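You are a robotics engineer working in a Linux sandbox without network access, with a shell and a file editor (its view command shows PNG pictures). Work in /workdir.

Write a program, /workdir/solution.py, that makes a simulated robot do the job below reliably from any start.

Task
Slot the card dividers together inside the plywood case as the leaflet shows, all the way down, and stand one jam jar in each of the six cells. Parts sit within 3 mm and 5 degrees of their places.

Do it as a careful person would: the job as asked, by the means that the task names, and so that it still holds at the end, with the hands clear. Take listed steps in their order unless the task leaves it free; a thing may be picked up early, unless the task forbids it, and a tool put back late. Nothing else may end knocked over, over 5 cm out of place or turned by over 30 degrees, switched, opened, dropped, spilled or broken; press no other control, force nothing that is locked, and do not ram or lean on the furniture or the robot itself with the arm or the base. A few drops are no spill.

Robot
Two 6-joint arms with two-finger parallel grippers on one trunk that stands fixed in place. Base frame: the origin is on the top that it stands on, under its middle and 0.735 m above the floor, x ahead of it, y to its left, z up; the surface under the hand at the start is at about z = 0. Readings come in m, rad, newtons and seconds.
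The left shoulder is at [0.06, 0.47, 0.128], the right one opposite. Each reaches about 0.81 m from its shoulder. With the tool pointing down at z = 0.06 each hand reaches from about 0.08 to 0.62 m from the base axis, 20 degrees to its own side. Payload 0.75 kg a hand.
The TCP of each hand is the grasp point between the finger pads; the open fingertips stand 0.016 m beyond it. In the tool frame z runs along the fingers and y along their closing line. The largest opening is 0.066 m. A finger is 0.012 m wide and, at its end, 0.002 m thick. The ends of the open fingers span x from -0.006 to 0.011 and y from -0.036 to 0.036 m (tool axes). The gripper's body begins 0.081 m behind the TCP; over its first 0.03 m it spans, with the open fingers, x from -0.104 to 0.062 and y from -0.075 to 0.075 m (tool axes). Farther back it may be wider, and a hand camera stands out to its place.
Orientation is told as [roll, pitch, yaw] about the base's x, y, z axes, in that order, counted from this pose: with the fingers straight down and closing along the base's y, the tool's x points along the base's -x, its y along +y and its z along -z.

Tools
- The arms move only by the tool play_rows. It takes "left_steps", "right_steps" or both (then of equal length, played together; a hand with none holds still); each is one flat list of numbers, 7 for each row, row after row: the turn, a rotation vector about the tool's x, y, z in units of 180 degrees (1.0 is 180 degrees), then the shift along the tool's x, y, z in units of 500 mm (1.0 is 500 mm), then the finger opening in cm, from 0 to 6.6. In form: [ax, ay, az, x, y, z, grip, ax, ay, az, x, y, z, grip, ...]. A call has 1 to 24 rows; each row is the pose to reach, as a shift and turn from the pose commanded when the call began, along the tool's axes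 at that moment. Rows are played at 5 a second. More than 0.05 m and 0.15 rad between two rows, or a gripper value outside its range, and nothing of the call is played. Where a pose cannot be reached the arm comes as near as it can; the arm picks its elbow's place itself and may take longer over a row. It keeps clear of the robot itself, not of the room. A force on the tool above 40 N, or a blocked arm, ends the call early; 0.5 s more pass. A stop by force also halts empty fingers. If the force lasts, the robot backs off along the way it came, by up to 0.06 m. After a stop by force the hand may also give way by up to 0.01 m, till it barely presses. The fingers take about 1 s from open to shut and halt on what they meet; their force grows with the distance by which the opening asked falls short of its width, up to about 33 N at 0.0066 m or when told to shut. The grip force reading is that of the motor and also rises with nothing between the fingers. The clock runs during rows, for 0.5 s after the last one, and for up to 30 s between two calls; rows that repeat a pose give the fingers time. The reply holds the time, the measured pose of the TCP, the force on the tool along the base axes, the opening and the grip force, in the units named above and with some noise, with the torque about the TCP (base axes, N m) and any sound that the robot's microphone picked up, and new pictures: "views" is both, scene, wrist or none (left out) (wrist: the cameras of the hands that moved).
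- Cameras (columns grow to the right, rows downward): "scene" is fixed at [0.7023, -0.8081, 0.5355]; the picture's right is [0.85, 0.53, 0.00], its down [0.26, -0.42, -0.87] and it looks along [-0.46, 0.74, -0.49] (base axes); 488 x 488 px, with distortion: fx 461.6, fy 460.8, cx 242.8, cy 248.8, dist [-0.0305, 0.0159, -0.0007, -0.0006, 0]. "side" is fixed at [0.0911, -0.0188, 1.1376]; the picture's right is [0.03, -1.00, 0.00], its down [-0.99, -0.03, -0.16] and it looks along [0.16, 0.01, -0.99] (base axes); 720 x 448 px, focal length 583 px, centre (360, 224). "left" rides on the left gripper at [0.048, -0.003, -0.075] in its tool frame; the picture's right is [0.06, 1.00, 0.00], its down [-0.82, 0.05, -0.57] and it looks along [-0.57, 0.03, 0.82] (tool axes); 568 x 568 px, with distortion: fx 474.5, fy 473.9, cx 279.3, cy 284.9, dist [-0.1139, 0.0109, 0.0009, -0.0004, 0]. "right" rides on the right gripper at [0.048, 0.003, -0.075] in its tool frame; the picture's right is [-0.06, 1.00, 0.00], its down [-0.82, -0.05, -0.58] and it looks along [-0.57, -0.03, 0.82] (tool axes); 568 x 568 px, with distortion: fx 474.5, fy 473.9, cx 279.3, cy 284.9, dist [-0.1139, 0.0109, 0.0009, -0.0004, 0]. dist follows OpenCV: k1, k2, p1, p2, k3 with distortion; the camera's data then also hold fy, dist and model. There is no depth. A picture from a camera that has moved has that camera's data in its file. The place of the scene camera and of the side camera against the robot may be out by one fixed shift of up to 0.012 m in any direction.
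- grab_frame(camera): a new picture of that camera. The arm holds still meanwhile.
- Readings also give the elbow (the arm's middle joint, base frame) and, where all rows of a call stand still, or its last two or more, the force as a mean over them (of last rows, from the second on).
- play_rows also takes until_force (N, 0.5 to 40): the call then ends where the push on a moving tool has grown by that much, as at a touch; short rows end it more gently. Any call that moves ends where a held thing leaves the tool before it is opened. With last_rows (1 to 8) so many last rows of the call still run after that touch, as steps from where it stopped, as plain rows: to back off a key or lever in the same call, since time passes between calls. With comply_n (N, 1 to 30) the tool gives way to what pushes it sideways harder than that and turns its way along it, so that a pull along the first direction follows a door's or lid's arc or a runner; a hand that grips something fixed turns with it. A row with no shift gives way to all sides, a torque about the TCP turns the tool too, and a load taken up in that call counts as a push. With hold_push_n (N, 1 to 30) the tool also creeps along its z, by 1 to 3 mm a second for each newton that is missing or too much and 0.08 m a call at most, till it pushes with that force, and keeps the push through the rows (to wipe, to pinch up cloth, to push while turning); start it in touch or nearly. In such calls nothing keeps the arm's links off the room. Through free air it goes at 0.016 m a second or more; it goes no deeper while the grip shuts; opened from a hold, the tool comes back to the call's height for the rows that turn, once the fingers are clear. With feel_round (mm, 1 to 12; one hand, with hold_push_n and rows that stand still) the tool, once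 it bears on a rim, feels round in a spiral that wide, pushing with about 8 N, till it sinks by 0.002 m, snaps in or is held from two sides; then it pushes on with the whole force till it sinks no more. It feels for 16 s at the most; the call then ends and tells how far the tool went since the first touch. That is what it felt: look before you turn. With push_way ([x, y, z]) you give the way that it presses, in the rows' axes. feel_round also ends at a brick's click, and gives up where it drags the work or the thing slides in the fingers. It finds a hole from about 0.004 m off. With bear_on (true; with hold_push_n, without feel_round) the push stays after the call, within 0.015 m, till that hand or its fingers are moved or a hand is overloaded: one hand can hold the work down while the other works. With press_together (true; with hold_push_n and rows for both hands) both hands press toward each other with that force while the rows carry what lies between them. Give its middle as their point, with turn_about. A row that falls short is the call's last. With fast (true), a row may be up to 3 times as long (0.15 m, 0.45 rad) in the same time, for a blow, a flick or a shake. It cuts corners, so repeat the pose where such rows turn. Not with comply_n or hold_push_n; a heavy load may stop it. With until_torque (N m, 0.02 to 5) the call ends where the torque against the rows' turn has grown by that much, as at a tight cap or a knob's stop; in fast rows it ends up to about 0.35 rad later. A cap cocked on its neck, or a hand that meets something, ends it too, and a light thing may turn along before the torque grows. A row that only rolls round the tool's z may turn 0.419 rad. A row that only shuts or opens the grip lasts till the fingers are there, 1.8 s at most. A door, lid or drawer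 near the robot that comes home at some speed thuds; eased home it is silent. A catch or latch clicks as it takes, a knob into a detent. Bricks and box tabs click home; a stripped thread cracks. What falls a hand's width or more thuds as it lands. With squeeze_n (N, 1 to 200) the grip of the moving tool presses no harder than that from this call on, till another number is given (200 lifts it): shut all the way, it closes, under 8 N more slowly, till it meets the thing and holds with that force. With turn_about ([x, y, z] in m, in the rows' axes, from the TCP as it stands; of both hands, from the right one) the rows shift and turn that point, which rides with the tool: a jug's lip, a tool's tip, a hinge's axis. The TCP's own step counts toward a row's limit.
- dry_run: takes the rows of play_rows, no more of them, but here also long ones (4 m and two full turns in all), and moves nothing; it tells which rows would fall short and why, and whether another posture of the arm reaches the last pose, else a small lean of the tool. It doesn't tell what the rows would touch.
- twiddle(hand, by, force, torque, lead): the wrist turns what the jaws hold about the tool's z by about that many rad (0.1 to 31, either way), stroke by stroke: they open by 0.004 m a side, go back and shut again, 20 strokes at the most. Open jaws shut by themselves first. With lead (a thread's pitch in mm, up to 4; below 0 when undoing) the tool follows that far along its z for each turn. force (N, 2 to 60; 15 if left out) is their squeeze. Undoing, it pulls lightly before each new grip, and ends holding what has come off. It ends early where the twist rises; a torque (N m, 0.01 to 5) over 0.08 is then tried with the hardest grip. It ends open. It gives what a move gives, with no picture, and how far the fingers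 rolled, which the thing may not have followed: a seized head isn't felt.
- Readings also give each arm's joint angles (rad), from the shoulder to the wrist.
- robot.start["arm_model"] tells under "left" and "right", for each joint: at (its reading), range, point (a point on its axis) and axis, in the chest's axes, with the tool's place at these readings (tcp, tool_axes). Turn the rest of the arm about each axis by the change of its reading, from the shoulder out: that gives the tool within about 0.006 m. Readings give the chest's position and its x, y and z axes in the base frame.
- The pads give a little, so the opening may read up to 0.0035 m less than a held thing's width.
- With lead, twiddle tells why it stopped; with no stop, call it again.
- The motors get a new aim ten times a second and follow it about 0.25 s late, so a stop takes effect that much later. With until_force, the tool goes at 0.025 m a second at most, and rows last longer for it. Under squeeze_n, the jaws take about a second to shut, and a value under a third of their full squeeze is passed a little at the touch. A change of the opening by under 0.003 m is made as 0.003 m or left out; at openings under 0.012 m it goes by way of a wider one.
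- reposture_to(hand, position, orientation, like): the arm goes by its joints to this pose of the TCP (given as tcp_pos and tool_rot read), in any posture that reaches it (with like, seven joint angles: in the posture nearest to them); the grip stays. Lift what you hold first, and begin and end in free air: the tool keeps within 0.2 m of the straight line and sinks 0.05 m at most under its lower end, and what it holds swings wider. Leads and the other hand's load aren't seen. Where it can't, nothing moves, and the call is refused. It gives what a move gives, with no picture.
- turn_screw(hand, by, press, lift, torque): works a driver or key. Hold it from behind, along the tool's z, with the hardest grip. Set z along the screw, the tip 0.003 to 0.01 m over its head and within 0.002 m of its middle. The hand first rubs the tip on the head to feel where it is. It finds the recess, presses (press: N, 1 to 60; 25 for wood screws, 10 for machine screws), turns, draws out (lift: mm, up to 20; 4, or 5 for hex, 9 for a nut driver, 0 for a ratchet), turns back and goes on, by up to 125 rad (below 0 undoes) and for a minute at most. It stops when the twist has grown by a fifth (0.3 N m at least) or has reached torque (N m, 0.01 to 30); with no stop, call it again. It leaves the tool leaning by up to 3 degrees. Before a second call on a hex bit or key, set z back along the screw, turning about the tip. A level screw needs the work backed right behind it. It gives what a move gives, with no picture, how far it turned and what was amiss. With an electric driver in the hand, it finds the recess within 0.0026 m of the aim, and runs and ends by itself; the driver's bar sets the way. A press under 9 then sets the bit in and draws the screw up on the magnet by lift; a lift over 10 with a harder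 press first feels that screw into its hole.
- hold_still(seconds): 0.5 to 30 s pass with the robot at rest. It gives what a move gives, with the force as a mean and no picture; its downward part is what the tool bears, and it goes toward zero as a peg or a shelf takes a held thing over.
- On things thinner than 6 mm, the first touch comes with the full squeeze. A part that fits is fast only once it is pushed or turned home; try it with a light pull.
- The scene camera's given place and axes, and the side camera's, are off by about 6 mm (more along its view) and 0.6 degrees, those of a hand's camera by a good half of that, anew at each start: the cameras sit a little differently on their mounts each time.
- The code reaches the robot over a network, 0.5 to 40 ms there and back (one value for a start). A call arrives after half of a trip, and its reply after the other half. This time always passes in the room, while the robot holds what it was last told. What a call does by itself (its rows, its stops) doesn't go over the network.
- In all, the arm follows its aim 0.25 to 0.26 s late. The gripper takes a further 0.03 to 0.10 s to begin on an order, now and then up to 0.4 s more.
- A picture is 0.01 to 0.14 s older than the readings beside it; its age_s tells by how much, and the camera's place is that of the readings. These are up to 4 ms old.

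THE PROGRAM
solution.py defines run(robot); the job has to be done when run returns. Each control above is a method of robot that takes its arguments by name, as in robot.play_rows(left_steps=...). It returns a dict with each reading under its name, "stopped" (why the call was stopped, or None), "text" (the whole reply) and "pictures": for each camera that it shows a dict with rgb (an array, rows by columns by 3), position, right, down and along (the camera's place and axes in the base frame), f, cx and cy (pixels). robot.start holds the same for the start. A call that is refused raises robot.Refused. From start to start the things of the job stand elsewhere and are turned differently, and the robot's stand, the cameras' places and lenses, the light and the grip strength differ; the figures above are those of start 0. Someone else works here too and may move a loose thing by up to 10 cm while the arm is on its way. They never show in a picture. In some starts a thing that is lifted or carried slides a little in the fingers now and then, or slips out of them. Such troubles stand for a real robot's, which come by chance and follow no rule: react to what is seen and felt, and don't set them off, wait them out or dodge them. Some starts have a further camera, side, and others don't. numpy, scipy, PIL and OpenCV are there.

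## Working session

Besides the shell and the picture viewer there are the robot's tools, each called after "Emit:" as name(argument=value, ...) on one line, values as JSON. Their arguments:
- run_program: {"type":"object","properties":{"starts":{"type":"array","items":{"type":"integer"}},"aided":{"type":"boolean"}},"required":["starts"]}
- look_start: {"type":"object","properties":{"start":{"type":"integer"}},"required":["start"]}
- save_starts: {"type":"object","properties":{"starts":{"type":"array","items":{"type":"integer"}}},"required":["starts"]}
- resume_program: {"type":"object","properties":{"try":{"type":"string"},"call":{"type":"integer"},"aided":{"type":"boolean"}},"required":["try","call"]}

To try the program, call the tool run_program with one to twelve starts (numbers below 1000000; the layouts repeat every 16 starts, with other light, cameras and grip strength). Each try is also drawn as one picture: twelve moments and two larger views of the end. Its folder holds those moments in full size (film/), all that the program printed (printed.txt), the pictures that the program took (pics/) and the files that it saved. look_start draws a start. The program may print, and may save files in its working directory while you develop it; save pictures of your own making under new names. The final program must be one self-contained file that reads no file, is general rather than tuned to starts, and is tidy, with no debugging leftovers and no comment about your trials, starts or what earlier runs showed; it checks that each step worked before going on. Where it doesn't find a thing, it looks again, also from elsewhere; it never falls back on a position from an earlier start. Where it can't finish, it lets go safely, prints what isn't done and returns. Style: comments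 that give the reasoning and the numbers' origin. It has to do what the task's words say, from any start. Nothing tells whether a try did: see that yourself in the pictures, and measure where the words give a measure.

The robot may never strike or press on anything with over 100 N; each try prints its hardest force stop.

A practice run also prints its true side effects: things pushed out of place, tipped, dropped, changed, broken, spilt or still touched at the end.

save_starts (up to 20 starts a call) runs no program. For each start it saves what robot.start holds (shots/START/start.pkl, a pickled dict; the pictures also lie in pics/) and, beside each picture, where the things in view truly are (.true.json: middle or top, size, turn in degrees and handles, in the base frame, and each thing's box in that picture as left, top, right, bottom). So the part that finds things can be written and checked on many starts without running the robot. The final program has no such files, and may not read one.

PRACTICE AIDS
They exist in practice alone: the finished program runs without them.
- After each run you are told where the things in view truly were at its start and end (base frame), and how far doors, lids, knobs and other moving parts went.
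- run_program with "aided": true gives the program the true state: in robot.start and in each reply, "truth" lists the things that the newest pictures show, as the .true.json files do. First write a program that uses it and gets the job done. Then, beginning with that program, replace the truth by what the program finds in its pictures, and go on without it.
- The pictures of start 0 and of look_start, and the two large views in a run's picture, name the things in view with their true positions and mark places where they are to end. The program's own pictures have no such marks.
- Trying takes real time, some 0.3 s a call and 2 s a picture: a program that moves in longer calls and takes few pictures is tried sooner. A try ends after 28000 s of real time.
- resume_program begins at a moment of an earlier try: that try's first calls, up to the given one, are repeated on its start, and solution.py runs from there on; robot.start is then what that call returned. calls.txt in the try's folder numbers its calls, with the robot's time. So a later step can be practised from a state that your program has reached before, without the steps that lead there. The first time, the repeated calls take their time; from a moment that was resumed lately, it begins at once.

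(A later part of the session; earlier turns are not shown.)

```bash
cd /workdir; cat src/p6_eyes.py src/p7_plan.py
```

```text
# ---------------------------------------------------------------- looking

SIGHT = np.array([-0.47, 0.0, 0.883])    # in the tool's axes: the middle of what the open fingers leave free
GOOD, FAIR = 0.68, 0.55                  # share of marks on an edge: chance gives about 0.35
SURPRISING = 25                          # chi-square with six freedoms exceeds this once in 3000 times


class Eyes:
    """Takes pictures and keeps the things' poses up to date."""

    def __init__(self, room):
        self.room, self.robot, self.belief, self.blank = room, room.robot, room.belief, {}
        for arm in room.arms:
            self.view(arm, self.robot.start["pictures"][arm.side])

    def shoot(self, *arms):
        # A picture is up to 0.14 s older than the readings, so the arms first come to rest.
        arms[0].order("hold_still", seconds=0.6)
        return [self.view(arm, self.robot.grab_frame(camera=arm.side)["pictures"][arm.side]) for arm in arms]

    def view(self, arm, picture):
        view, back = View(picture, arm), inv(arm.camera())
        # The fingers are 0.09 m from the camera, so its seat's doubt moves them by many pixels.
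        seat = np.sqrt(np.diag(self.belief.covariance)[self.belief.blocks[arm]][6:8].max())
        view.blank_out([(shape, back @ T) for shape, T in arm.parts()[:2]], 6 + seat * view.f[0] / 0.09)
        if arm.width > 0.06 or arm not in self.blank:    # kept to judge viewpoints by
            self.blank[arm] = copy.copy(view)
        view.blank_out([(shape, back @ T) for shape, T in arm.other.parts()], 6)
        return view

    def parts(self, thing, every=False):
        """Shapes and poses, in a thing's axes, of itself and of its landmarks or all that rides on it."""
        return [(thing.shape, np.eye(4))] + [(t.shape, t.local) for t in self.room.things
                                             if t.holder is thing and (every or t.landmark)]

    def fit(self, view, thing, tries, at=None, root=None):
        """Fits the thing to the picture, from where it is believed to be or else from a pose and its doubt."""
        camera, parts, family = view.arm.camera(), self.parts(thing), self.parts(thing, True)
        others = [(t.shape, t.pose()) for t in self.room.things
                  if t.known() and t is not thing and t.holder is not thing]
        if at is None:
            at, spread = thing.pose(), self.belief.spread(self.belief.relative(view.arm, thing)[1])
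        else:
            root = adjoint(inv(camera) @ at) @ root
            spread = root @ root.T + self.belief.spread(adjoint(inv(camera)) @ view.arm.effects(camera=True))

        def marks_at(seen):
            # On the table a thing stays upright: there it is the camera that is taken to be off.
            eye = at @ inv(seen) if thing.holder is None else camera
            return Marks(view, parts, seen, eye, others + [(shape, eye @ seen @ T) for shape, T in family])

        # A fit that is only partly right is taken up again, and so is a fresh start near the guess.
        guess, best, rng = inv(camera) @ at, None, np.random.default_rng(0)
        for attempt in range(tries):
            aside = 0.7 * (attempt > 0) * np.linalg.cholesky(spread) @ rng.standard_normal(6)
            fit = align(marks_at, best.seen if attempt % 2 else step(aside) @ guess, guess, spread, rng)
            if fit and len(fit.marks) >= thing.marks_needed and (best is None or fit.quality > best.quality + 0.03):
                best = fit
            if best is None or best.quality > GOOD + 0.03:
                break
        return best

    def track(self, view, thing, tries=3):
        """True if the thing is where it should be, False if it isn't, None if it is out of sight."""
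        fit = self.fit(view, thing, tries)
        if fit is None:
            return None
        if fit.quality < FAIR or self.belief.surprise(view.arm, thing, fit) > SURPRISING:
            return False
        self.belief.fuse(view.arm, thing, fit.marks)
        return True

    def hunt(self, view, thing, holder, spots, root):
        """Tries the thing at several spots, and takes it up at the one that fits best if that fits well."""
        fits = [(self.fit(view, thing, 1 + 6 // len(spots), spot, root), spot) for spot in spots]
        fit, spot = max((f for f in fits if f[0]), key=lambda f: f[0].quality, default=(None, None))
        if fit is None or fit.quality < GOOD:
            return False
        if not thing.known() or thing.holder is not holder or self.belief.surprise(view.arm, thing, fit) > SURPRISING:
            thing.put(holder, spot if holder is None else inv(holder.pose()) @ spot, 3 * root)
        self.belief.fuse(view.arm, thing, fit.marks)
        return True

    def search(self, view, thing, middle, radius):
        """Looks for the thing upright on the table. One that was known has turned a little at most."""
        camera, spots, others = view.arm.camera(), [], self.room.standing(but=thing)
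        yaws = heading(thing.pose()) + np.arange(-0.7, 0.71, 0.07) if thing.known() else np.arange(0, np.pi, 0.07)
        if thing.round:
            yaws = [heading(thing.pose()) if thing.known() else 0.0]
        for x, y, yaw in candidates(view, camera, self.parts(thing), middle, radius, yaws):
            spot = upright(x, y, yaw)
            # One corner alone would fit a box turned by a quarter as well.
            shown = view.shows(view.pixels(carry(inv(camera) @ spot, thing.shape.skin))).mean()
            if shown > 0.7 and gap([(thing.shape, spot)], others) > -0.006:
                spots.append(spot)
        return self.hunt(view, thing, None, spots, on_table(0.008, 0.001 if thing.round else 0.06))

    def gaze(self, arm, aim, distance, yaw, lean, roll=0.0):
        R = tool_axes(yaw, lean, roll)
        return pose(R, aim - R @ (distance * SIGHT + arm.seat[:3, 3]))

    def worth(self, arm, q, things, focus):
        """How much a picture of the things from these readings would tell, in nats: about everything,
        or about the lengths that focus picks out of the state."""
        view, camera = self.blank[arm], arm.camera(q)
        scene, effects, blocks, hidden = self.room.standing() + self.room.body(arm.other), [], [], 0
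        for thing in things:
            seen, moves = self.belief.relative(arm, thing, q)
            marks = Marks(view, self.parts(thing), seen, camera, scene)
            slopes = view.slopes(carry(seen, marks.points), marks.normals) / marks.noise(seen)[:, None]
            hidden += len(marks) < 2 * thing.marks_needed
            effects.append(moves)
            blocks.append(slopes.T @ slopes / 10)
        effects, information = np.concatenate(effects), block_diag(*blocks)
        if focus is None:
            nats = np.linalg.slogdet(np.eye(len(effects)) + self.belief.spread(effects) @ information)[1] / 2
        else:
            before = np.trace(self.belief.spread(focus))
            told = focus @ self.belief.gain(effects, information) @ information @ effects @ self.belief.covariance
            nats = 2 * np.log(before / (before - np.trace(told @ focus.T)))
        return nats - 10 * hidden

    def take_stand(self, arm, things, focus=None, clear_of=(), anew=False):
        """Moves the arm to the most telling of some random viewpoints; a radian's way costs 0.4 nats."""
        room, rng = self.room, self.room.rng
        obstacles = room.obstacles(arm) + list(clear_of)
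        aim = carry(things[0].pose(), things[0].shape.high * (0, 0, 0.5))
        stay = not anew and room.clearance(arm, arm.joints, obstacles) >= SAFE - 0.005
        stands, arm.grip = [arm.joints] if stay else [], OPEN
        for _ in range(4000):
            T = self.gaze(arm, aim + rng.normal(0, 0.012, 3), rng.uniform(0.2, 0.42), rng.uniform(-np.pi, np.pi),
                          rng.uniform(-0.4, 0.65), rng.uniform(-0.35, 0.35))
            if T[2, 3] > 0.16 and arm.spare(T) > 0.01:
                q = arm.joints_for(T)
                if (not anew or np.abs(q - arm.joints).max() > 0.35) and room.clearance(arm, q, obstacles) >= SAFE:
                    stands.append(q)
            if len(stands) == 20:
                break
        stands.sort(key=lambda q: 0.4 * np.abs(q - arm.joints).max() - self.worth(arm, q, things, focus))
        for q in stands[:4]:
            if q is arm.joints:
                return arm.set_grip(OPEN) if arm.width < 0.06 else None
            if arm.other.load is None or room.route(arm, arm.pose(q)) is not None:
                return room.go(arm, arm.pose(q))
        raise Trouble(f"the {arm.side} hand finds no view of the {things[0].name}")


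# ---------------------------------------------------------------- choosing how to hold a part

CARRY = RIM + 0.02    # a carried part's underside; nothing of the job stands higher than the rim
APPROACH = 0.07       # the hand comes straight down from this far above its grip


class Part(Thing):
    """A divider or a jar. Above its seat, entry is the height at which it meets its lead-ins, and
    drop the greatest at which they guide it well enough to let go."""

    def __init__(self, belief, name, shape, entry, drop):
        super().__init__(belief, name, shape, 15)
        self.entry, self.drop = entry, drop
        self.seat, self.puts = None, 0    # the seat that it is in, and how often it was put there
        # For taking and for letting go. Below 12 mm the gripper would go by way of a wider opening.
        self.openings = (OPEN, 0.063) if self.round else (0.024, 0.0125)
        # Its doubt in its seat: a jar stands flat anywhere in its cell, a divider may have stuck.
        self.seated = on_table(0.002, 0.001) if self.round else doubt((0.001, 0.001, 0.004), (0.02, 0.02, 0.005))
        self.yaws = np.arange(0, 6.28, np.pi / 18 if self.round else np.pi)

    def misfit(self, spot):
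        """Its distance from a spot over what is allowed. That is 3 mm, and a jar is measured to
        within 0.8; a divider has no such play sideways, so there only a gross error counts."""
        offsets = self.offsets(spot)
        if self.round:
            return norm(offsets, axis=1).max() / min(0.0018 + 0.0004 * self.puts, 0.003)
        return np.abs(offsets / (0.005, 0.005, 0.003)).max()

    def solid_at(self, x):
        """Whether a divider's top edge is whole for a finger's width round x."""
        return all(self.shape.gap(np.array([[x + dx, 0, CARD_H - 0.002]]), 1) < 0 for dx in (-0.007, 0, 0.007))

    def grips(self):
        """(cost, the tool's pose in the part's axes), cheapest first. Leaning the hand in the plane
        between the fingers adds up to 0.13 m of reach; a deep grip near the middle holds best."""
        if self.round:    # by the lid, so that the fingertips stay above the dividers
            spots = [(0, (0, 0, JAR_H - 0.006), 0.009)]
        else:
            spots = [(12 * abs(x) + 15 * (0.022 - deep), (x, 0, CARD_H), deep)
                     for x in np.arange(-6, 7) * PITCH / 4 if self.solid_at(x) for deep in (0.014, 0.022)]
        ways = [(cost + abs(lean) + 3 * lean ** 2, pose(tool_axes(0, lean), at) @ pose(p=(deep - TIP) * Z))
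                for cost, at, deep in spots for lean in np.arange(-5, 6) * 0.14]
        return sorted(ways, key=lambda way: way[0])


def cheapest(ways):
    return min(ways, key=lambda way: way[0])


class Planner:
    def __init__(self, room):
        self.room = room

    def hand_room(self, arm, part, spot, grip, opening):
        """Clearance of the hand while it holds the part at a spot; its body should have 8 mm more
        than the fingers. It widens upward, so this holds for the way straight up from there too."""
        parts = arm.parts(arm.joints_for(spot @ grip), opening)
        others = self.room.standing(but=part) + [(TOP, np.eye(4))]
        return min(gap(parts[:2], others, 0.012), gap(parts[2:4], others + [(part.shape, spot)], 0.02) - 0.008)

    def access(self, arm, part, spot, grip, putting):
        """The cheapest (cost, turn of the spot, height of letting go) for a grip; the cost is inf if none.
        A grip comes out a few mm off its plan, so the hand that has the part makes do with less room."""
        best, least = (np.inf, None, None), -0.001 if arm.load is part else 0.002
        for yaw in part.yaws:
            turned = spot @ upright(0, 0, yaw)
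            low = turned @ grip
            spare = min(arm.spare(low), arm.spare(raised(low, CARRY - spot[2, 3])))
            cost = 25 * max(0.025 - spare, 0) + 0.08 * abs(arm.solve(low)[0][5])
            for rise in np.arange(0, putting * part.drop + 1e-4, 0.003):
                if spare < 3 * least - 0.004 or cost + 25 * rise > best[0]:
                    break
                free = self.hand_room(arm, part, raised(turned, rise), grip, part.openings[putting])
                if free > least:
                    best = cheapest([best, (cost + 25 * rise + 120 * max(0.006 - free, 0), upright(0, 0, yaw), rise)])
        return best

    def direct(self, part, source, seat, arms, bound=np.inf):
        """The cheapest (cost, arm, grip) under a bound for one hand to take the part and put it in."""
        best = (bound, None, None)
        for (cost, grip), arm in itertools.product(part.grips(), arms):
            if cost < best[0]:
                cost += self.access(arm, part, seat, grip, True)[0]
            if cost < best[0]:
                take, turned, _ = self.access(arm, part, source, grip, False)
                if cost + take < best[0]:
                    best = (cost + take, arm, turned @ grip)
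        return best

    def options(self, arm, part, spot, putting):
        """All (cost, grip) with which the arm can take the part at a spot, or put it there."""
        ways = [(cost, grip, self.access(arm, part, spot, grip, putting)) for cost, grip in part.grips()]
        return sorted(((cost + more, turned @ grip) for cost, grip, (more, turned, _) in ways if more < np.inf),
                      key=lambda way: way[0])

    def partners(self, card, grip, options):
        """Those of the options that leave room beside a grip, also as either hand comes or goes."""
        giver = hand(grip, card.openings[1])
        for (cost, other), yaw in itertools.product(options, card.yaws):
            other = upright(0, 0, yaw) @ other
            if norm((grip - other)[:3] @ (0, 0, -0.09, 1)) > 0.14 and all(    # the bodies are about that long
                    gap(hand(raised(other, dz), OPEN if dz > 0 else card.openings[0]), giver, 0.015) > 0.012
                    for dz in np.array([0, 0.5, -0.5, 1, -1]) * APPROACH):
                yield cost, other

    def first_leg(self, part, seat):
        """The cheapest (cost, arm, grip) to take a part with that the other hand is to put in."""
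        best = (np.inf, None, None)
        for arm in self.room.arms:
            takes = self.options(arm, part, part.pose(), False)
            puts = self.options(arm.other, part, seat, True) if takes else []
            for cost, grip in takes[:80] if puts else []:
                if cost + 2 * puts[0][0] < best[0]:    # the second grip has the finer work to do
                    more = puts[0][0] if part.round else next(self.partners(part, grip, puts), (np.inf,))[0]
                    best = cheapest([best, (cost + 2 * more, arm, grip)])
        return best

    def choose(self, parts, seat):
        """(part, arm, grip) to fill a seat with. Passing a part on counts as much as an awkward grip."""
        best = (3.5, None, None, None)
        for part in parts:
            best = cheapest([best, self.direct(part, part.pose(), seat, self.room.arms, best[0]) + (part,)])
        if best[1] is None:
            for part in sorted(parts, key=lambda part: abs(part.pose()[1, 3])):
                best = self.first_leg(part, seat) + (part,)
                if best[1] is None:
                    best = self.direct(part, part.pose(), seat, self.room.arms) + (part,)
                if best[1] is not None:
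                    break
            else:
                raise Trouble(f"no hand can bring a {parts[0].name} to its place")
        return best[3], best[1], best[2]

    def meeting(self, giver, seat):
        """A pose in the air for the divider that a hand holds, and the other hand's grip on it."""
        room, card, taker = self.room, giver.load, giver.other
        grip, fixed = inv(card.local), room.standing() + room.keep_out
        for _, other in itertools.islice(self.partners(card, grip, self.options(taker, card, seat, True)), 12):
            ways = []
            for x, y, yaw, z in room.rng.uniform((0.15, -0.15, -np.pi, 0.13), (0.42, 0.15, np.pi, 0.18), (400, 4)):
                spot = upright(x, y, yaw, z)
                spare = min(arm.spare(raised(spot, dz) @ g) for arm, g in ((giver, grip), (taker, other))
                            for dz in (0, APPROACH))
                if spare > 0.01:
                    ways.append((z - min(spare, 0.04) + 0.1 * norm((spot - seat)[:2, 3]), spot))
            for _, spot in sorted(ways, key=lambda way: way[0]):
                held = room.body(giver, giver.joints_for(spot @ grip))
                comes = [taker.parts(taker.joints_for(raised(spot, dz) @ other), 0.024)[:-1] for dz in (0, APPROACH)]
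                if gap(held[:-1], fixed) >= SAFE and all(gap(c, fixed) >= SAFE and gap(c, held[1:]) > 0.01
                                                         for c in comes):
                    return spot, other
        raise Trouble(f"the hands find no way to pass the {card.name} on")

    def stopover(self, giver, seat):
        """A free spot on the table to leave the held part on, from which a hand can bring it to a seat."""
        room, part, ways = self.room, giver.load, []
        others = room.standing() + room.keep_out[1:]
        for x, y in room.rng.uniform((0.0, -0.4), (0.5, 0.4), (1500, 2)):
            spot = upright(x, y)
            if len(ways) < 12 and gap([(part.shape, spot)], others, 0.025) >= 0.025:
                cost, turned, _ = self.access(giver, part, spot, inv(part.local), True)
                if cost < np.inf and seat is not None:
                    cost += self.direct(part, spot, seat, room.arms)[0]
                ways += [(cost, spot @ turned)] if cost < np.inf else []
        if not ways:
            raise Trouble(f"there is no spot to leave the {part.name} on")
        return cheapest(ways)[1]

    def pressing(self, card, seat):
        """An arm, and its tool's pose for shut fingertips across the top edge of the card's higher half."""
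        side, ways = np.sign(np.diff(card.offsets(seat)[:, 2])[0]), []
        for arm, x, yaw, lean in itertools.product(self.room.arms, (0, 0.5, 1), (1, 2, 3, 5, 6, 7), np.arange(5) * 0.14):
            grip = pose(tool_axes(yaw * np.pi / 4, lean), (side * x * PITCH, 0, CARD_H)) @ pose(p=-TIP * Z)
            spare = min(arm.spare(raised(seat, dz) @ grip) for dz in (0, APPROACH))
            if card.solid_at(side * x * PITCH) and spare > 0.004 and self.hand_room(arm, card, seat, grip, 0) > 0.004:
                ways.append((lean + 0.2 * (yaw % 2) - 0.3 * x - 10 * min(spare, 0.03), arm, seat @ grip))
        if not ways:
            raise Trouble(f"no hand can press the {card.name} down")
        return cheapest(ways)[1:]
```

```bash
cd /workdir; cat src/p8_job.py
```

```text
# ---------------------------------------------------------------- the job

def held_doubt(grip, slide):
    """The pads set a part's place across the fingers; in the plane between them it may slide and turn."""
    return doubt((slide, 0.0004, slide), (0.01, 12 * slide, 0.006), grip)


class Job:
    def __init__(self, robot):
        room = self.room = Room(robot)
        self.eyes, self.planner, belief = Eyes(room), Planner(room), room.belief
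        self.belief = belief
        self.case = Thing(belief, "case", case_shape(), 50)
        self.racks = [Thing(belief, "narrow rack", rack_shape(0.055, 3), 40),
                      Thing(belief, "wide rack", rack_shape(0.05, 4), 40)]
        # The guides' lead-ins end 70 mm above a long divider's seat; two crossing slots take hold
        # of each other between 33 and 27 mm above it; a jar is stood on the floor.
        long, cross, jar = card_shape(0.114, 4, BROWN, True), card_shape(0.082, 3, WHITE, False), jar_shape()
        self.longs = [Part(belief, "long divider", long, GUIDE_TOP - PLY, 0.036) for _ in range(3)]
        self.crosses = [Part(belief, "cross divider", cross, 0.034, 0.024) for _ in range(4)]
        self.jars = [Part(belief, "jar", jar, CARD_H, 0.0) for _ in range(6)]
        room.things += [self.case] + self.racks + self.longs + self.crosses + self.jars
        for rack, cards in zip(self.racks, (self.longs, self.crosses)):
            for i, card in enumerate(cards):
                groove = upright(0, (i - (len(cards) - 1) / 2) * RACK_PITCH, z=RACK_FLOOR)
                card.put(rack, groove, doubt((0.001, 0.0004, 0.0002), (0.01, 0.002, 0.003)))
                card.landmark = True

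    # -- finding things

    def overviews(self, first, by):
        """Pictures from high up over all of the table in reach, then again from other sides."""
        spots = [(0.33, 0.03), (0.33, -0.03), (0.3, 0.25), (0.33, 0.45), (0.38, -0.3), (0.16, -0.18), (0.13, 0.15),
                 (0.5, -0.15), (0.48, 0.12), (0.4, -0.48), (0.42, 0.6), (0.02, -0.2), (0.02, 0.2)]
        turns = (0, 0.9, -0.9)
        for aside, (x, y) in [*itertools.product(turns, first), *itertools.product(turns, spots)]:
            arm = by or (self.room.left if y > 0 else self.room.right)
            arm = arm.other if arm.load else arm
            yaw = np.arctan2(y - arm.shoulder[1], x - arm.shoulder[0]) + aside
            for distance, lean in itertools.product((0.45, 0.38), np.arange(-0.2, 0.6, 0.1)):
                goal = self.eyes.gaze(arm, np.array([x, y, 0.07]), distance, yaw, lean)
                if arm.spare(goal) > 0.01 and self.room.can_go(arm, goal):
                    arm.grip = OPEN
                    self.room.go(arm, goal)
                    yield self.eyes.shoot(arm)[0], (x, y)
                    break

    def find(self, things, first=(), by=None):
        """Looks round till all the things are found, beginning with some spots."""
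        missing = list(things)
        for view, middle in self.overviews(first, by):
            for name in dict.fromkeys(thing.name for thing in missing):    # things of one name are alike
                for thing in [thing for thing in missing if thing.name == name]:
                    if not self.eyes.search(view, thing, middle, 0.24):
                        break
                    missing.remove(thing)
            if not missing:
                return
        raise Trouble(f"a {missing[0].name} is nowhere to be seen")

    def spot(self, view, thing, tries=3):
        """Tracks a thing that stands on the table, or looks for it round where it was."""
        seen = self.eyes.track(view, thing, tries)
        return self.eyes.search(view, thing, thing.pose()[:2, 3], 0.12) if seen is False else seen

    def calibrate(self, arm, count, misses):
        """Pictures of the case from all round tell the joints' offsets and the camera's seat.
        After two misses it starts afresh from afar, where the whole case is in view."""
        good = 0
        for _ in range(30):
            if misses == 2:
                good = misses = 0
                arm.forget()
                self.find([self.case], [self.case.pose()[:2, 3]], arm)
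            self.eyes.take_stand(arm, [self.case], anew=True)
            seen = self.spot(self.eyes.shoot(arm)[0], self.case, 12)
            good, misses = (good + 1, 0) if seen else (good, misses + 1)
            if good == count:
                return
        raise Trouble(f"the {arm.side} hand's camera can't make out the case")

    def survey(self):
        self.find([self.case])
        # The leaflet leans back from just behind the case, at 57 degrees; that space is left alone.
        corners = carry(self.case.pose(), self.case.shape.skin)
        wedge = [(x, y, z) for x, z in ((0, 0), (0.17, 0.28), (0.4, 0.28), (0.4, 0)) for y in (-0.35, 0.35)]
        self.room.keep_out.append((Shape().hull(np.array(wedge), spacing=1).finish(),
                                   upright(corners[:, 0].max() + 0.02, corners[:, 1].mean())))
        # The first fits start from far off and may be partly wrong, so they only give a start for the next.
        for arm in self.room.arms:
            self.calibrate(arm, 2, misses=2)
            arm.forget()
        self.belief.loosen(self.case, on_table(0.01, 0.02))
        for arm in self.room.arms[::-1]:
            self.calibrate(arm, 7, misses=0)
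        self.find(self.racks + self.jars)

    # -- taking

    def take(self, arm, part, grip):
        """Looks twice on the way down, grips, and lifts."""
        def at(height):
            return raised(part.pose(), height) @ grip

        def back(height):    # along the fingers, so that the part stays in view
            return at(0) @ pose(p=height / at(0)[2, 2] * Z)

        base = part.holder or part
        planned, arm.grip = part.pose(), OPEN
        self.room.go(arm, back(APPROACH))
        self.belief.loosen(base, on_table(0.002, 0.001 if base.round else 0.01))
        for last in (False, True):
            view = self.eyes.shoot(arm)[0]
            if not self.spot(view, base):
                self.find([base], [base.pose()[:2, 3]])
                raise Trouble(f"the {base.name} wasn't seen where it had been")
            if part is not base and not part.landmark:
                self.eyes.track(view, part)
            if np.abs(part.offsets(planned)).max() > 0.012:
                raise Trouble(f"the {base.name} stands elsewhere")
            arm.grip = part.openings[0] if last else OPEN
            arm.line(at(0.027) if last else back(0.04))
        self.close_on(arm, part, grip)
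        start, low = arm.pose(), carry(part.pose(), part.shape.skin)[:, 2].min()
        arm.line(raised(start, 0.025), 0.006, False)
        arm.line(raised(start, max(CARRY - low, 0.03)), 0.015, base is not self.case)

    def close_on(self, arm, part, grip):
        if arm.sink(lambda height: raised(part.pose(), height) @ grip, 0, 0.007) > 0.004:
            raise Trouble(f"the fingers met something above the {part.name}")
        arm.set_grip(0.0)
        if not arm.holds(part):
            arm.set_grip(part.openings[0])
            raise Trouble(f"the fingers missed the {part.name}")
        slid = unstep(inv(arm.pose()) @ part.pose() @ grip) * (1, 0, 1, 0, 1, 0)
        part.put(arm, step(slid) @ inv(grip), held_doubt(grip, 0.002))
        arm.load, part.seat = part, None

    def see_in_hand(self, view, arm):
        """Whether a picture tells how the hand holds its part, which may have slid or tipped. The hand's
        own camera sees a lid from close by, but a divider only edge on: that takes the other's."""
        part, telling = arm.load, (view.arm is arm) == arm.load.round
        seen = self.eyes.track(view, part)
        if telling and seen is False:
            slides = [arm.pose() @ step((dx, 0, dz, 0, tilt, 0)) @ part.local for dx, dz, tilt in
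                      itertools.product((0, -0.01, 0.01), (0, 0.008), (0, -0.07, 0.07, -0.15, 0.15, -0.25, 0.25))]
            seen = self.eyes.hunt(view, part, arm, slides, held_doubt(inv(part.local), 0.003))
        return telling and bool(seen)

    def see_load(self, arm, base, clear_of):
        """The free hand looks till the held part's place against the base is known to 0.6 mm."""
        part, eyes = arm.load, self.eyes
        seen = {part: False, self.case: base is not self.case}
        self.belief.loosen(part, held_doubt(inv(part.local), 0.002))
        self.belief.loosen(self.case, on_table(0.002, 0.01))
        for attempt in range(6):
            focus = part.sway(base)[[0, 1, 3, 4]]
            eyes.take_stand(arm.other, [part, self.case][:1 + (base is self.case)], focus, clear_of, attempt > 0)
            far, near = eyes.shoot(arm.other, arm)
            if base is self.case and self.spot(far, self.case):
                seen[self.case] = True
                eyes.track(near, self.case, 1)
            seen[part] |= self.see_in_hand(far, arm) | self.see_in_hand(near, arm)
            spread = np.sqrt(np.diag(self.belief.spread(part.sway(base)[[0, 1, 3, 4]])).max())
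            if all(seen.values()) and (spread < 0.0006 or attempt > 1 or base is not self.case):
                return
        if not seen[self.case]:
            self.find([self.case], [self.case.pose()[:2, 3]])
        raise Trouble(f"the held {part.name} and the case weren't both made out")

    def glance(self, arm):
        """Both cameras look from where they are. An end that catches tips a divider in the fingers
        with less force than the arm can feel, so only a picture tells."""
        part, before = arm.load, arm.load.local
        self.belief.loosen(part, held_doubt(inv(part.local), 0.001))
        self.belief.loosen(self.case, on_table(0.0007, 0.004))
        for view in self.eyes.shoot(arm.other, arm):
            self.eyes.track(view, self.case, 1)
            self.see_in_hand(view, arm)
        if np.abs(part.offsets(arm.pose() @ before)).max() > 0.004:
            raise Trouble(f"the {part.name} has moved in the fingers")

    # -- passing a part to the other hand

    def hand_over(self, giver, seat):
        card, taker = giver.load, giver.other
        spot, grip = self.planner.meeting(giver, seat)
        self.room.go(giver, spot @ inv(card.local))
        self.see_load(giver, taker, ())
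        if np.abs(card.offsets(spot)).max() > 0.005:
            giver.line(spot @ inv(card.local))
        self.room.go(taker, raised(card.pose(), APPROACH) @ grip)
        self.eyes.track(self.eyes.shoot(taker)[0], card)
        taker.line(raised(card.pose(), 0.04) @ grip)
        taker.grip = card.openings[0]
        self.close_on(taker, card, grip)
        giver.load = None
        giver.set_grip(card.openings[1])
        giver.line(raised(giver.pose(), APPROACH))
        self.room.park(giver)

    def set_down(self, arm, spot):
        part = arm.load

        def at(height):
            return raised(spot, height) @ inv(part.local)

        self.room.go(arm, at(CARRY))
        self.see_load(arm, arm, arm.parts(arm.joints_for(at(0))))
        arm.sink(at, 0.012, 0.03)
        if arm.sink(at, -0.001, 0.004) > 0.005:
            raise Trouble(f"the {part.name} met something above the table")
        self.let_go(arm, None, spot, on_table(0.003, 0.001))

    # -- putting in

    def let_go(self, arm, holder, local, root):
        part = arm.load
        if arm.borne:    # takes the pressure off first
            arm.line(arm.pose(), free=False)
        arm.load = None
        part.put(holder, local, root)
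        arm.set_grip(part.openings[1])
        arm.line(raised(arm.pose(), 0.025), 0.008)
        arm.line(raised(arm.pose(), CARRY + TIP + 0.02 - arm.pose()[2, 3]), 0.015)

    def insert(self, arm, seat, turned, rise):
        """Lowers the held part till it is rise above its seat, and lets go."""
        part, case, rim = arm.load, self.case, RIM - PLY
        # A long divider has 1 mm to spare at each end. That nearer to the grip is to take any touch.
        aim = seat @ turned @ pose(p=(not part.round) * inv(part.local)[0, 3] / 100 * X)

        def at(height):
            return raised(case.pose() @ aim, height) @ inv(part.local)

        self.room.go(arm, at(CARRY - PLY))
        planned = at(0)
        self.see_load(arm, case, arm.parts(arm.joints_for(at(rise))))
        if np.abs(at(0) - planned)[:3, 3].max() > 0.012:
            raise Trouble(f"the case or the held {part.name} has moved")
        arm.line(at(CARRY - PLY - 0.004))
        # Long strides where nothing is in the way, short ones past the rim and into the lead-ins.
        for edge in [part.entry] if part.round else [rim, part.entry]:
            if arm.height(at) > edge + 0.02:
                self.lower(arm, at, edge + 0.012, 0.008)
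            if edge == rim or part.round:
                self.lower(arm, at, edge + 0.006, 0.004)
                self.glance(arm)
            self.lower(arm, at, max(edge - 0.012, rise), 0.004)
            if not part.round:
                self.glance(arm)
        if part.round:
            self.stand_jar(arm, at, seat)
        elif arm.height(at) > rise + 0.002:
            self.lower(arm, at, rise or -0.003, 0.007)
        self.let_go(arm, case, seat, part.seated)
        part.seat, part.puts = seat, part.puts + 1

    def lower(self, arm, at, bottom, stride):
        """Down to a height. A divider that stops where it is guided already may stop there."""
        part = arm.load
        enough = max(bottom + 0.004, 0.005, 0.4 * part.drop)
        for attempt in range(4):
            free = part.round or arm.height(at) > part.entry + 0.004
            if arm.sink(at, bottom, stride, free) < enough or not arm.borne and arm.height(at) < enough + 0.003:
                return
            self.glance(arm)
            if arm.borne:
                self.wiggle(arm, at, 0.002 + 0.0007 * attempt)
        if arm.height(at) > max(enough, part.drop):
            raise Trouble(f"the {part.name} stuck {arm.height(at) * 1000:.0f} mm above its seat")

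    def wiggle(self, arm, at, width):
        """Rubbing round in a small circle under a light push takes the friction off the lead-ins."""
        middle = at(arm.height(at) - 0.004)
        ring = [pose(p=width * turn(k * np.pi / 3 * Z) @ X) @ middle for k in range(13)]
        arm.follow([arm.joints_for(T) for T in ring + [middle]], False)

    def stand_jar(self, arm, at, seat):
        """Nothing in a cell centres a jar. Friction leaves the hand about 0.6 mm aside each way,
        and differently at each descent: so it goes down again from 24 mm till it comes out well."""
        self.lower(arm, at, 0.016, 0.008)
        self.glance(arm)
        for attempt in range(5):
            if attempt:
                arm.line(at(0.024))
            self.lower(arm, at, -0.001, 0.004)
            off = arm.load.offsets(self.case.pose() @ seat)[0]
            if norm(off[:2]) < 0.0011 + 0.0002 * attempt and (off[2] < 0.003 or arm.borne):
                return

    # -- checking

    def inspect(self, arm, part):
        """Measures a part against its seat, and from further sides if it seems to be off."""
        eyes, case, seen = self.eyes, self.case, 0
        part.put(case, part.seat, part.seated)
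        self.belief.loosen(case, on_table(0.002, 0.01))
        for attempt in range(7):
            eyes.take_stand(arm, [part, case], part.sway(case), anew=attempt > 0)
            view = eyes.shoot(arm)[0]
            if not self.spot(view, case):
                continue
            # Each end may have stayed up: a little at first, later as far as on the rim.
            spot, span = case.pose() @ part.seat, norm(np.diff(part.ends, axis=0))
            heights = np.arange(0, 0.1 if attempt else 0.025, 0.012)
            spots = [spot @ step((0, 0, (a + b) / 2, 0, np.arcsin((a - b) / span), 0))
                     for a, b in itertools.product(heights, heights) if a == b or not part.round]
            seen += bool(seen and eyes.track(view, part) or eyes.hunt(view, part, case, spots, part.seated))
            if seen == 3 or seen and part.misfit(case.pose() @ part.seat) < (0.85 if seen == 1 else 1):
                break
        if not seen:
            self.lose(part)
            raise Trouble(f"the {part.name} isn't seen in its place")
        return part.misfit(case.pose() @ part.seat)

    def press(self, card):
        arm, low = self.planner.pressing(card, self.case.pose() @ card.seat)
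        arm.grip = 0.0
        self.room.go(arm, raised(low, APPROACH))
        arm.sink(lambda height: raised(low, height), -0.005, 0.005)
        arm.line(raised(arm.pose(), 0.025), 0.008, False)
        arm.line(raised(low, APPROACH), 0.015)

    def settle(self, part):
        """Whether a part sits as it should, if need be after a press on a divider that stayed up."""
        spot = self.case.pose() @ part.seat
        arm = min(self.room.arms, key=lambda arm: norm((arm.pose() - spot)[:2, 3]))
        for presses in range(3):
            if self.inspect(arm, part) < (1.5 if presses else 1):
                part.landmark = part in self.crosses    # white edges show well; brown on wood misleads
                return True
            offsets = np.abs(part.offsets(self.case.pose() @ part.seat))
            if part.round or presses == 2 or offsets[:, 2].max() > part.entry - 0.006 or offsets[:, :2].max() > 0.005:
                return False
            self.press(part)

    # -- the whole

    def lose(self, part):
        part.last, part.seat = part.pose()[:2, 3], None
        part.put(None, None, np.zeros((6, 6)))

    def recover(self):
        """Lifts the hands straight out of whatever they are in, and sees what they still hold."""
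        for arm in self.room.arms:
            part = arm.load
            if part and not arm.holds(part):
                self.lose(part)
                arm.load = None
                arm.set_grip(part.openings[1])
            low = min(carry(T, shape.skin)[:, 2].min() for shape, T in self.room.body(arm)[:-2])
            if low < CARRY - 0.004:
                arm.line(raised(arm.pose(), CARRY - low), 0.008, False)

    def advance(self, seat, parts):
        """Takes the next step toward having one of the parts in a seat; True once one sits there."""
        arm = next((arm for arm in self.room.arms if arm.load), None)
        if arm is None:
            there = [part for part in parts if part.seat is seat]
            if there and self.settle(there[0]):
                return True
            for part in parts:
                if not part.known():
                    self.find([part], [part.last])
            choice = there or [part for part in parts if part.seat is None]
            part, arm, grip = self.planner.choose(choice, self.case.pose() @ seat)
            self.take(arm, part, grip)
        part, spot = arm.load, self.case.pose() @ seat
        cost, turned, rise = self.planner.access(arm, part, spot, inv(part.local), True)
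        if cost < np.inf:
            self.insert(arm, seat, turned, rise)
        elif part.round:
            self.set_down(arm, self.planner.stopover(arm, spot))
        else:
            self.hand_over(arm, spot)
        return False

    def fill(self, seat, parts):
        troubled = False
        for _ in range(20):
            try:
                if troubled:
                    self.recover()
                troubled = False
                if self.advance(seat, parts):
                    return
            except Trouble as trouble:
                print(f"Trying again: {trouble}.")
                troubled = True
        raise Trouble(f"a {parts[0].name} would not go in")

    def work(self):
        self.survey()
        stages = ((self.longs, [upright(0, y * PITCH, 0, PLY) for y in (0, -1, 1)]),
                  (self.crosses, [upright(x * PITCH, 0, np.pi / 2, PLY) for x in (-0.5, 0.5, -1.5, 1.5)]),
                  (self.jars, [upright(x * PITCH, y * PITCH, 0, PLY) for x in (-1, 0, 1) for y in (-0.5, 0.5)]))
        for parts, seats in stages:
            if parts is self.jars:    # the far cells first, while no jar is in the leaning hand's way
                middle = np.mean([jar.pose()[:3, 3] for jar in parts], 0)
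                near = min(self.room.arms, key=lambda arm: norm(arm.shoulder - middle)).shoulder
                seats.sort(key=lambda seat: -norm((self.case.pose() @ seat)[:3, 3] - near))
            for seat in seats + seats:    # the second round checks that none was disturbed by the next
                self.fill(seat, parts)
        for arm in self.room.arms:
            self.room.park(arm)
```

```bash
cd /workdir; cat dev/dbg.py dev/e3.py dev/build.py dev/util.py; ls dev runs
```

```text
# ======== development hooks
import pickle, time, traceback, os, builtins
np.set_printoptions(linewidth=200, suppress=True, precision=1)
DBG = dict(n=0, job=None, truth=None, calls=[], save=True, t0=time.time(), ncall=0, last={}, seat=None, log=open('log.txt', 'w'))
def log(*a): builtins.print(*a, file=DBG['log'], flush=True)
def print(*a): log(*a); builtins.print(*a)
def mm(v): return '[' + ' '.join('%.1f' % x for x in np.ravel(v) * 1000) + ']'
def snapshot(job):
    r = job.room; who = lambda h: None if h is None else h.side if isinstance(h, Arm) else r.things.index(h)
    return dict(cov=r.belief.covariance.astype(np.float64), blocks=[(who(o), b.start, b.stop) for o, b in r.belief.blocks.items()],
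                arms={a.side: dict(state=a.state.copy(), joints=a.joints.copy(), read=a.read.copy(), width=a.width, seat=a.seat, load=who(a.load), grip=a.grip) for a in r.arms},
                things=[(who(t.holder), None if t.local is None else t.local.copy()) for t in r.things], seats={who(t): t.seat for t in r.things[3:]}, marks=[t.landmark for t in r.things])
class Spy:
    def __init__(s, robot): s.r = robot; s.start = robot.start; s.Refused = robot.Refused
    def __getattr__(s, name):
        def call(**kw):
            d = getattr(s.r, name)(**kw); DBG['ncall'] += 1
            if d.get('truth') and d.get('pictures'): DBG['truth'] = d['truth']
            if 'time_s' in d: DBG['time'] = d['time_s']
            if 'left_force' in d: DBG['last'] = d
            odd = [l for l in d.get('text', '').split('\n') if name != 'grab_frame' and not l.startswith(('time_s', 'left_', 'right_', 'chest', 'left joints', 'right joints'))]
            if odd: log('  ![%d %s]' % (DBG['ncall'], name), ' | '.join(odd)[:300])
            DBG['calls'].append((name, kw, {k: v for k, v in d.items() if k not in ('pictures', 'truth', 'text')}))
            return d
        return call
def hook(cls, name):
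    def deco(f):
        old = getattr(cls, name); setattr(cls, name, lambda self, *a, **k: f(lambda *b, **c: old(self, *b, **c), self, *a, **k))
    return deco
def idx(t): return '%s#%d' % (t.name.split()[0], DBG['job'].room.things.index(t))
@hook(Eyes, 'view')
def _(old, self, arm, picture):
    v = old(arm, picture)
    if DBG['job'] is not None:
        DBG['n'] += 1; v.n = DBG['n']
        for a in self.room.arms:
            if a.load and DBG['truth']:
                T = a.load.pose(); c = carry(T, a.load.shape.high * (0, 0, .5))
                ts = [t for t in DBG['truth'] if a.load.name in t['name'] and 'stand' not in t['name']]
                t = min(ts, key=lambda t: norm(t['centre'] - c), default=None)
                if t and norm(t['centre'] - c) < .06: log('  v%d truth-belief in tool' % v.n, mm((t['centre'] - c) @ a.pose()[:3, :3]), {k: x for k, x in t.items() if k not in ('name', 'centre', 'box', 'boxes')})
        if DBG['save']:
            pic = {k: x for k, x in picture.items() if k != 'rgb'}
            pickle.dump(dict(side=arm.side, pic=pic, png=cv2.imencode('.png', picture['rgb'])[1], snap=snapshot(DBG['job']), truth=DBG['truth'], call=DBG['ncall']), open('v%03d.pkl' % v.n, 'wb'))
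    return v
@hook(Eyes, 'fit')
def _(old, self, view, thing, *a):
    f = old(view, thing, *a); DBG.setdefault('fits', []).append(f)
    if f and thing.known(): f.note = 's %.0f %s' % (self.belief.surprise(view.arm, thing, f), mm(unstep(inv(self.belief.relative(view.arm, thing)[0]) @ f.seen)))
    return f
def best():
    f = max((f for f in DBG['fits'] if f), key=lambda f: f.quality, default=None)
    return '-' if f is None else 'n %d q %.2f %s' % (len(f.marks), f.quality, getattr(f, 'note', ''))
@hook(Eyes, 'track')
def _(old, self, view, thing, *a):
    DBG['fits'] = []; ok = old(view, thing, *a); log('  v%d %s track %s: %s' % (view.n, view.arm.side[0], idx(thing), ok), best()); return ok
@hook(Eyes, 'hunt')
def _(old, self, view, thing, *a):
    DBG['fits'] = []; ok = old(view, thing, *a)
    if DBG['fits']: log('  v%d %s hunt %s: %s' % (view.n, view.arm.side[0], idx(thing), ok), best(), '(%d)' % len(DBG['fits']), mm(thing.pose()[:3, 3]) if ok else '')
    return ok
@hook(Arm, 'line')
def _(old, self, goal, *a, **k):
    old(goal, *a, **k)
    if DBG.get('press'): log('    p', mm(self.pose()[2, 3] + TIP * self.pose()[2, 2]), 'behind %.1f' % ((self.pose() - goal)[2, 3] * 1000), 'F', DBG['last'][self.side + '_force'])
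    if DBG['seat'] is not None and self.load:
        o = self.load.offsets(DBG['job'].case.pose() @ DBG['seat']); d = DBG['last']
        log('    c%d' % DBG['ncall'], mm(o[0]), mm(o[1]), 'behind %.1f' % ((self.pose() - goal)[2, 3] * 1000), 'F', d[self.side + '_force'])
def stamp(): return '@%d t%.0f r%.0f' % (DBG['ncall'], DBG.get('time', 0), time.time() - DBG['t0'])
def g2s(g): return '%+.0f/%+.2f/%.0f' % ((g[:3, 3] + TIP * g[:3, 2])[0] * 1000, -np.arcsin(np.clip(g[2, 0], -1, 1)), (g[:3, 3] + TIP * g[:3, 2])[2] * 1000)
@hook(Job, 'close_on')
def _(old, self, arm, part, grip):
    log('CLOSE', arm.side, idx(part), g2s(grip), stamp()); old(arm, part, grip); log('  took', mm(unstep(part.local @ grip)), arm.width)
@hook(Job, 'insert')
def _(old, self, arm, seat, turned, rise):
    log('INSERT', arm.side, idx(arm.load), mm(seat[:2, 3]), 'rise', mm(rise), stamp()); DBG['seat'] = seat @ turned
    try: return old(arm, seat, turned, rise)
    finally: DBG['seat'] = None
@hook(Job, 'wiggle')
def _(old, self, arm, at, *a):
    height = arm.height(at); old(arm, at, *a); h = arm.height(at); DBG['wig'] = DBG.get('wig', 0) + 1; log('  WIGGLE', mm(height), '->', mm(h)); return h
@hook(Job, 'see_load')
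def _(old, self, arm, base, *a):
    old(arm, base, *a); log('  sigma', mm(np.sqrt(np.diag(self.belief.spread(arm.load.sway(base))))))
@hook(Job, 'inspect')
def _(old, self, arm, part):
    n = DBG['n']; o = old(arm, part); off = part.offsets(self.case.pose() @ part.seat); w = DBG.pop('wig', 0)
    (print if o > .85 or w else log)('SEEN', idx(part), mm(part.seat[:2, 3]), 'w%d' % w, 'views %d' % (DBG['n'] - n), '%.2f' % o, mm(off[0, :2] if part.round else off), stamp()); return o
@hook(Job, 'press')
def _(old, self, card):
    print('PRESS', idx(card), stamp()); DBG['press'] = True
    try: old(card)
    finally: DBG['press'] = False
@hook(Job, 'glance')
def _(old, self, arm):
    part = arm.load; before = part.local
    try: old(arm)
    finally: log('  glance', mm(part.offsets(arm.pose() @ before)))
def start_job(robot):
    job = DBG['job'] = Job(Spy(robot)); pickle.dump({k: v for k, v in robot.start.items() if k != 'truth'}, open('start.pkl', 'wb')); return job
def end_job():
    job = DBG['job']; pickle.dump(DBG['calls'], open('calls.pkl', 'wb')); pickle.dump(snapshot(job), open('end.pkl', 'wb'))
    for a in job.room.arms: log(a.side, np.degrees(a.state[:6]), a.state[6:9] * 1000, np.degrees(a.state[9:12]))
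    print('END', stamp(), 'pictures', DBG['n'], 'cpu %.0f' % time.process_time())
def run(robot):
    job = start_job(robot)
    try:
        job.work()
    except Exception:
        log(traceback.format_exc()); print(traceback.format_exc()[-200:])
    end_job()
import sys,glob
parts=sorted(glob.glob('/workdir/src/p*.py'))
s=''.join(open(p).read() for p in parts)
open('/workdir/dev/lib.py','w').write(s)
extra=''.join(open(p).read() for p in sys.argv[1:])
open('/workdir/solution.py','w').write((s+extra).rstrip()+'\n')
import sys,pickle,time,glob,json; sys.path.insert(0,'/workdir/dev')
from lib import *
np.set_printoptions(linewidth=200,suppress=True,precision=2)
class Fake:
    def __init__(s,start): s.start=start
def rundir(r):
    return sorted(glob.glob(f'/workdir/runs/{r}*'))[0]
_jobs={}
def load(run,n):
    d=rundir(run)
    if d not in _jobs: _jobs[d]=Job(Fake(pickle.load(open(d+'/start.pkl','rb'))))
    job=_jobs[d]; r=job.room; v=pickle.load(open(d+'/v%03d.pkl'%n,'rb')); s=v['snap']
    who=lambda h: None if h is None else getattr(r,h) if isinstance(h,str) else r.things[h]
    r.belief.covariance=s['cov'].copy(); r.belief.blocks={who(o):slice(a,b) for o,a,b in s['blocks']}
    for a in r.arms:
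        for k,x in s['arms'][a.side].items(): setattr(a,k,who(x) if k=='load' else x)
    for t,(h,l) in zip(r.things,s['things']): t.holder,t.local=who(h),l
    for t,m in zip(r.things,s.get('marks',[t.holder in job.racks for t in r.things])): t.landmark=m
    view=job.eyes.view(who(v['side']),dict(v['pic'],rgb=cv2.imdecode(v['png'],1))); view.truth=v['truth']; view.n=n
    return job,view
def draw(view,fits=(),sc=1.5,label='',wire=(),mask=True):
    im=view.rgb.copy()
    if mask: im[~view.free]=im[~view.free]//4*3+np.array([0,0,40],np.uint8)
    im=cv2.resize(im,None,fx=sc,fy=sc,interpolation=cv2.INTER_CUBIC)
    P=lambda u: tuple(np.rint(((u+.5)*sc-.5)*8).astype(int).tolist())
    for f in fits:
        if f is None: continue
        seen,m=f.seen,f.marks
        for u,o,g in zip(view.pixels(carry(seen,m.points)),m.found,m.agreeing(seen)):
            cv2.circle(im,P(u),int(6*min(sc,2.2)),(0,255,0) if g else (255,255,0) if o else (255,0,0),-1,cv2.LINE_AA,3)
    back=inv(view.arm.camera())
    for shape,T in wire:
        p=carry(back@T,shape.skin); p=p[p[:,2]>.02]
        for u in view.pixels(p): cv2.circle(im,P(u),int(5*sc),(0,255,255),-1,cv2.LINE_AA,3)
    im=np.ascontiguousarray(np.rot90(im,2)); cv2.putText(im,label,(5,20),0,0.6,(255,0,255),2); return im
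def sheet(ims,k,path='/workdir/dev/v.png'):
    ims=list(ims)
    while len(ims)%k: ims.append(ims[0]*0)
    cv2.imwrite(path,np.vstack([np.hstack(ims[i:i+k]) for i in range(0,len(ims),k)])[...,::-1])
def restore(run,s=None):
    d=rundir(run); job=Job(Fake(pickle.load(open(d+'/start.pkl','rb')))); r=job.room; s=s or pickle.load(open(d+'/end.pkl','rb'))
    who=lambda h: None if h is None else getattr(r,h) if isinstance(h,str) else r.things[h]
    r.belief.covariance=s['cov'].copy(); r.belief.blocks={who(o):slice(a,b) for o,a,b in s['blocks']}
    for a in r.arms:
        for k,x in s['arms'][a.side].items(): setattr(a,k,who(x) if k=='load' else x)
    for t,(h,l) in zip(r.things,s['things']): t.holder,t.local=who(h),l
    for k,v in s['seats'].items(): who(k).seat=v
    for t,m in zip(r.things,s.get('marks',[])): t.landmark=m
    return job
dev:
base0.py
build.py
calls.py
dbg.py
e1.py
e2.py
e3.py
e4.py
ex1.py
ex2.py
ex3.py
lib.py
scenes.png
shapefit.py
show.py
sides.png
summ.py
sv.py
t1.py
t10.py
t11.py
t12.py
t13.py
t14.py
t15.py
t16.py
t17.py
t18.py
t19.py
t2.py
t20.py
t21.py
t22.py
t23.py
t24.py
t25.py
t26.py
t27.py
t28.py
t29.py
t3.py
t30.py
t4.py
t5.py
t6.py
t7.py
t8.py
t9.py
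util.py
v.png
v2.png
views.pkl
vis0.py

runs:
002_start0
003_start3
004_start27
004_start6
004_start9
005_start9
006_start3
006_start8
007_start3
007_start8
008_start32
008_start33
008_start34
008_start36
008_start37
008_start38
008_start39
008_start41
008_start42
008_start44
008_start45
008_start47
009_start0
009_start3
009_start9
```

```bash
cd /workdir; python3 - <<'E'
import re
p='src/p7_plan.py'; s=open(p).read()
s=s.replace("""        self.seat, self.puts = None, 0    # the seat that it is in, and how often it was put there
""","""        self.seat, self.puts = None, 0    # the seat that it is in, and how often it was put there
        self.last = None                  # where it was when it was lost from sight
""")
open(p,'w').write(s)
E
python3 dev/build.py dev/dbg.py dev/e3.py; python3 -c "import solution"
```

```text
(no output)
```

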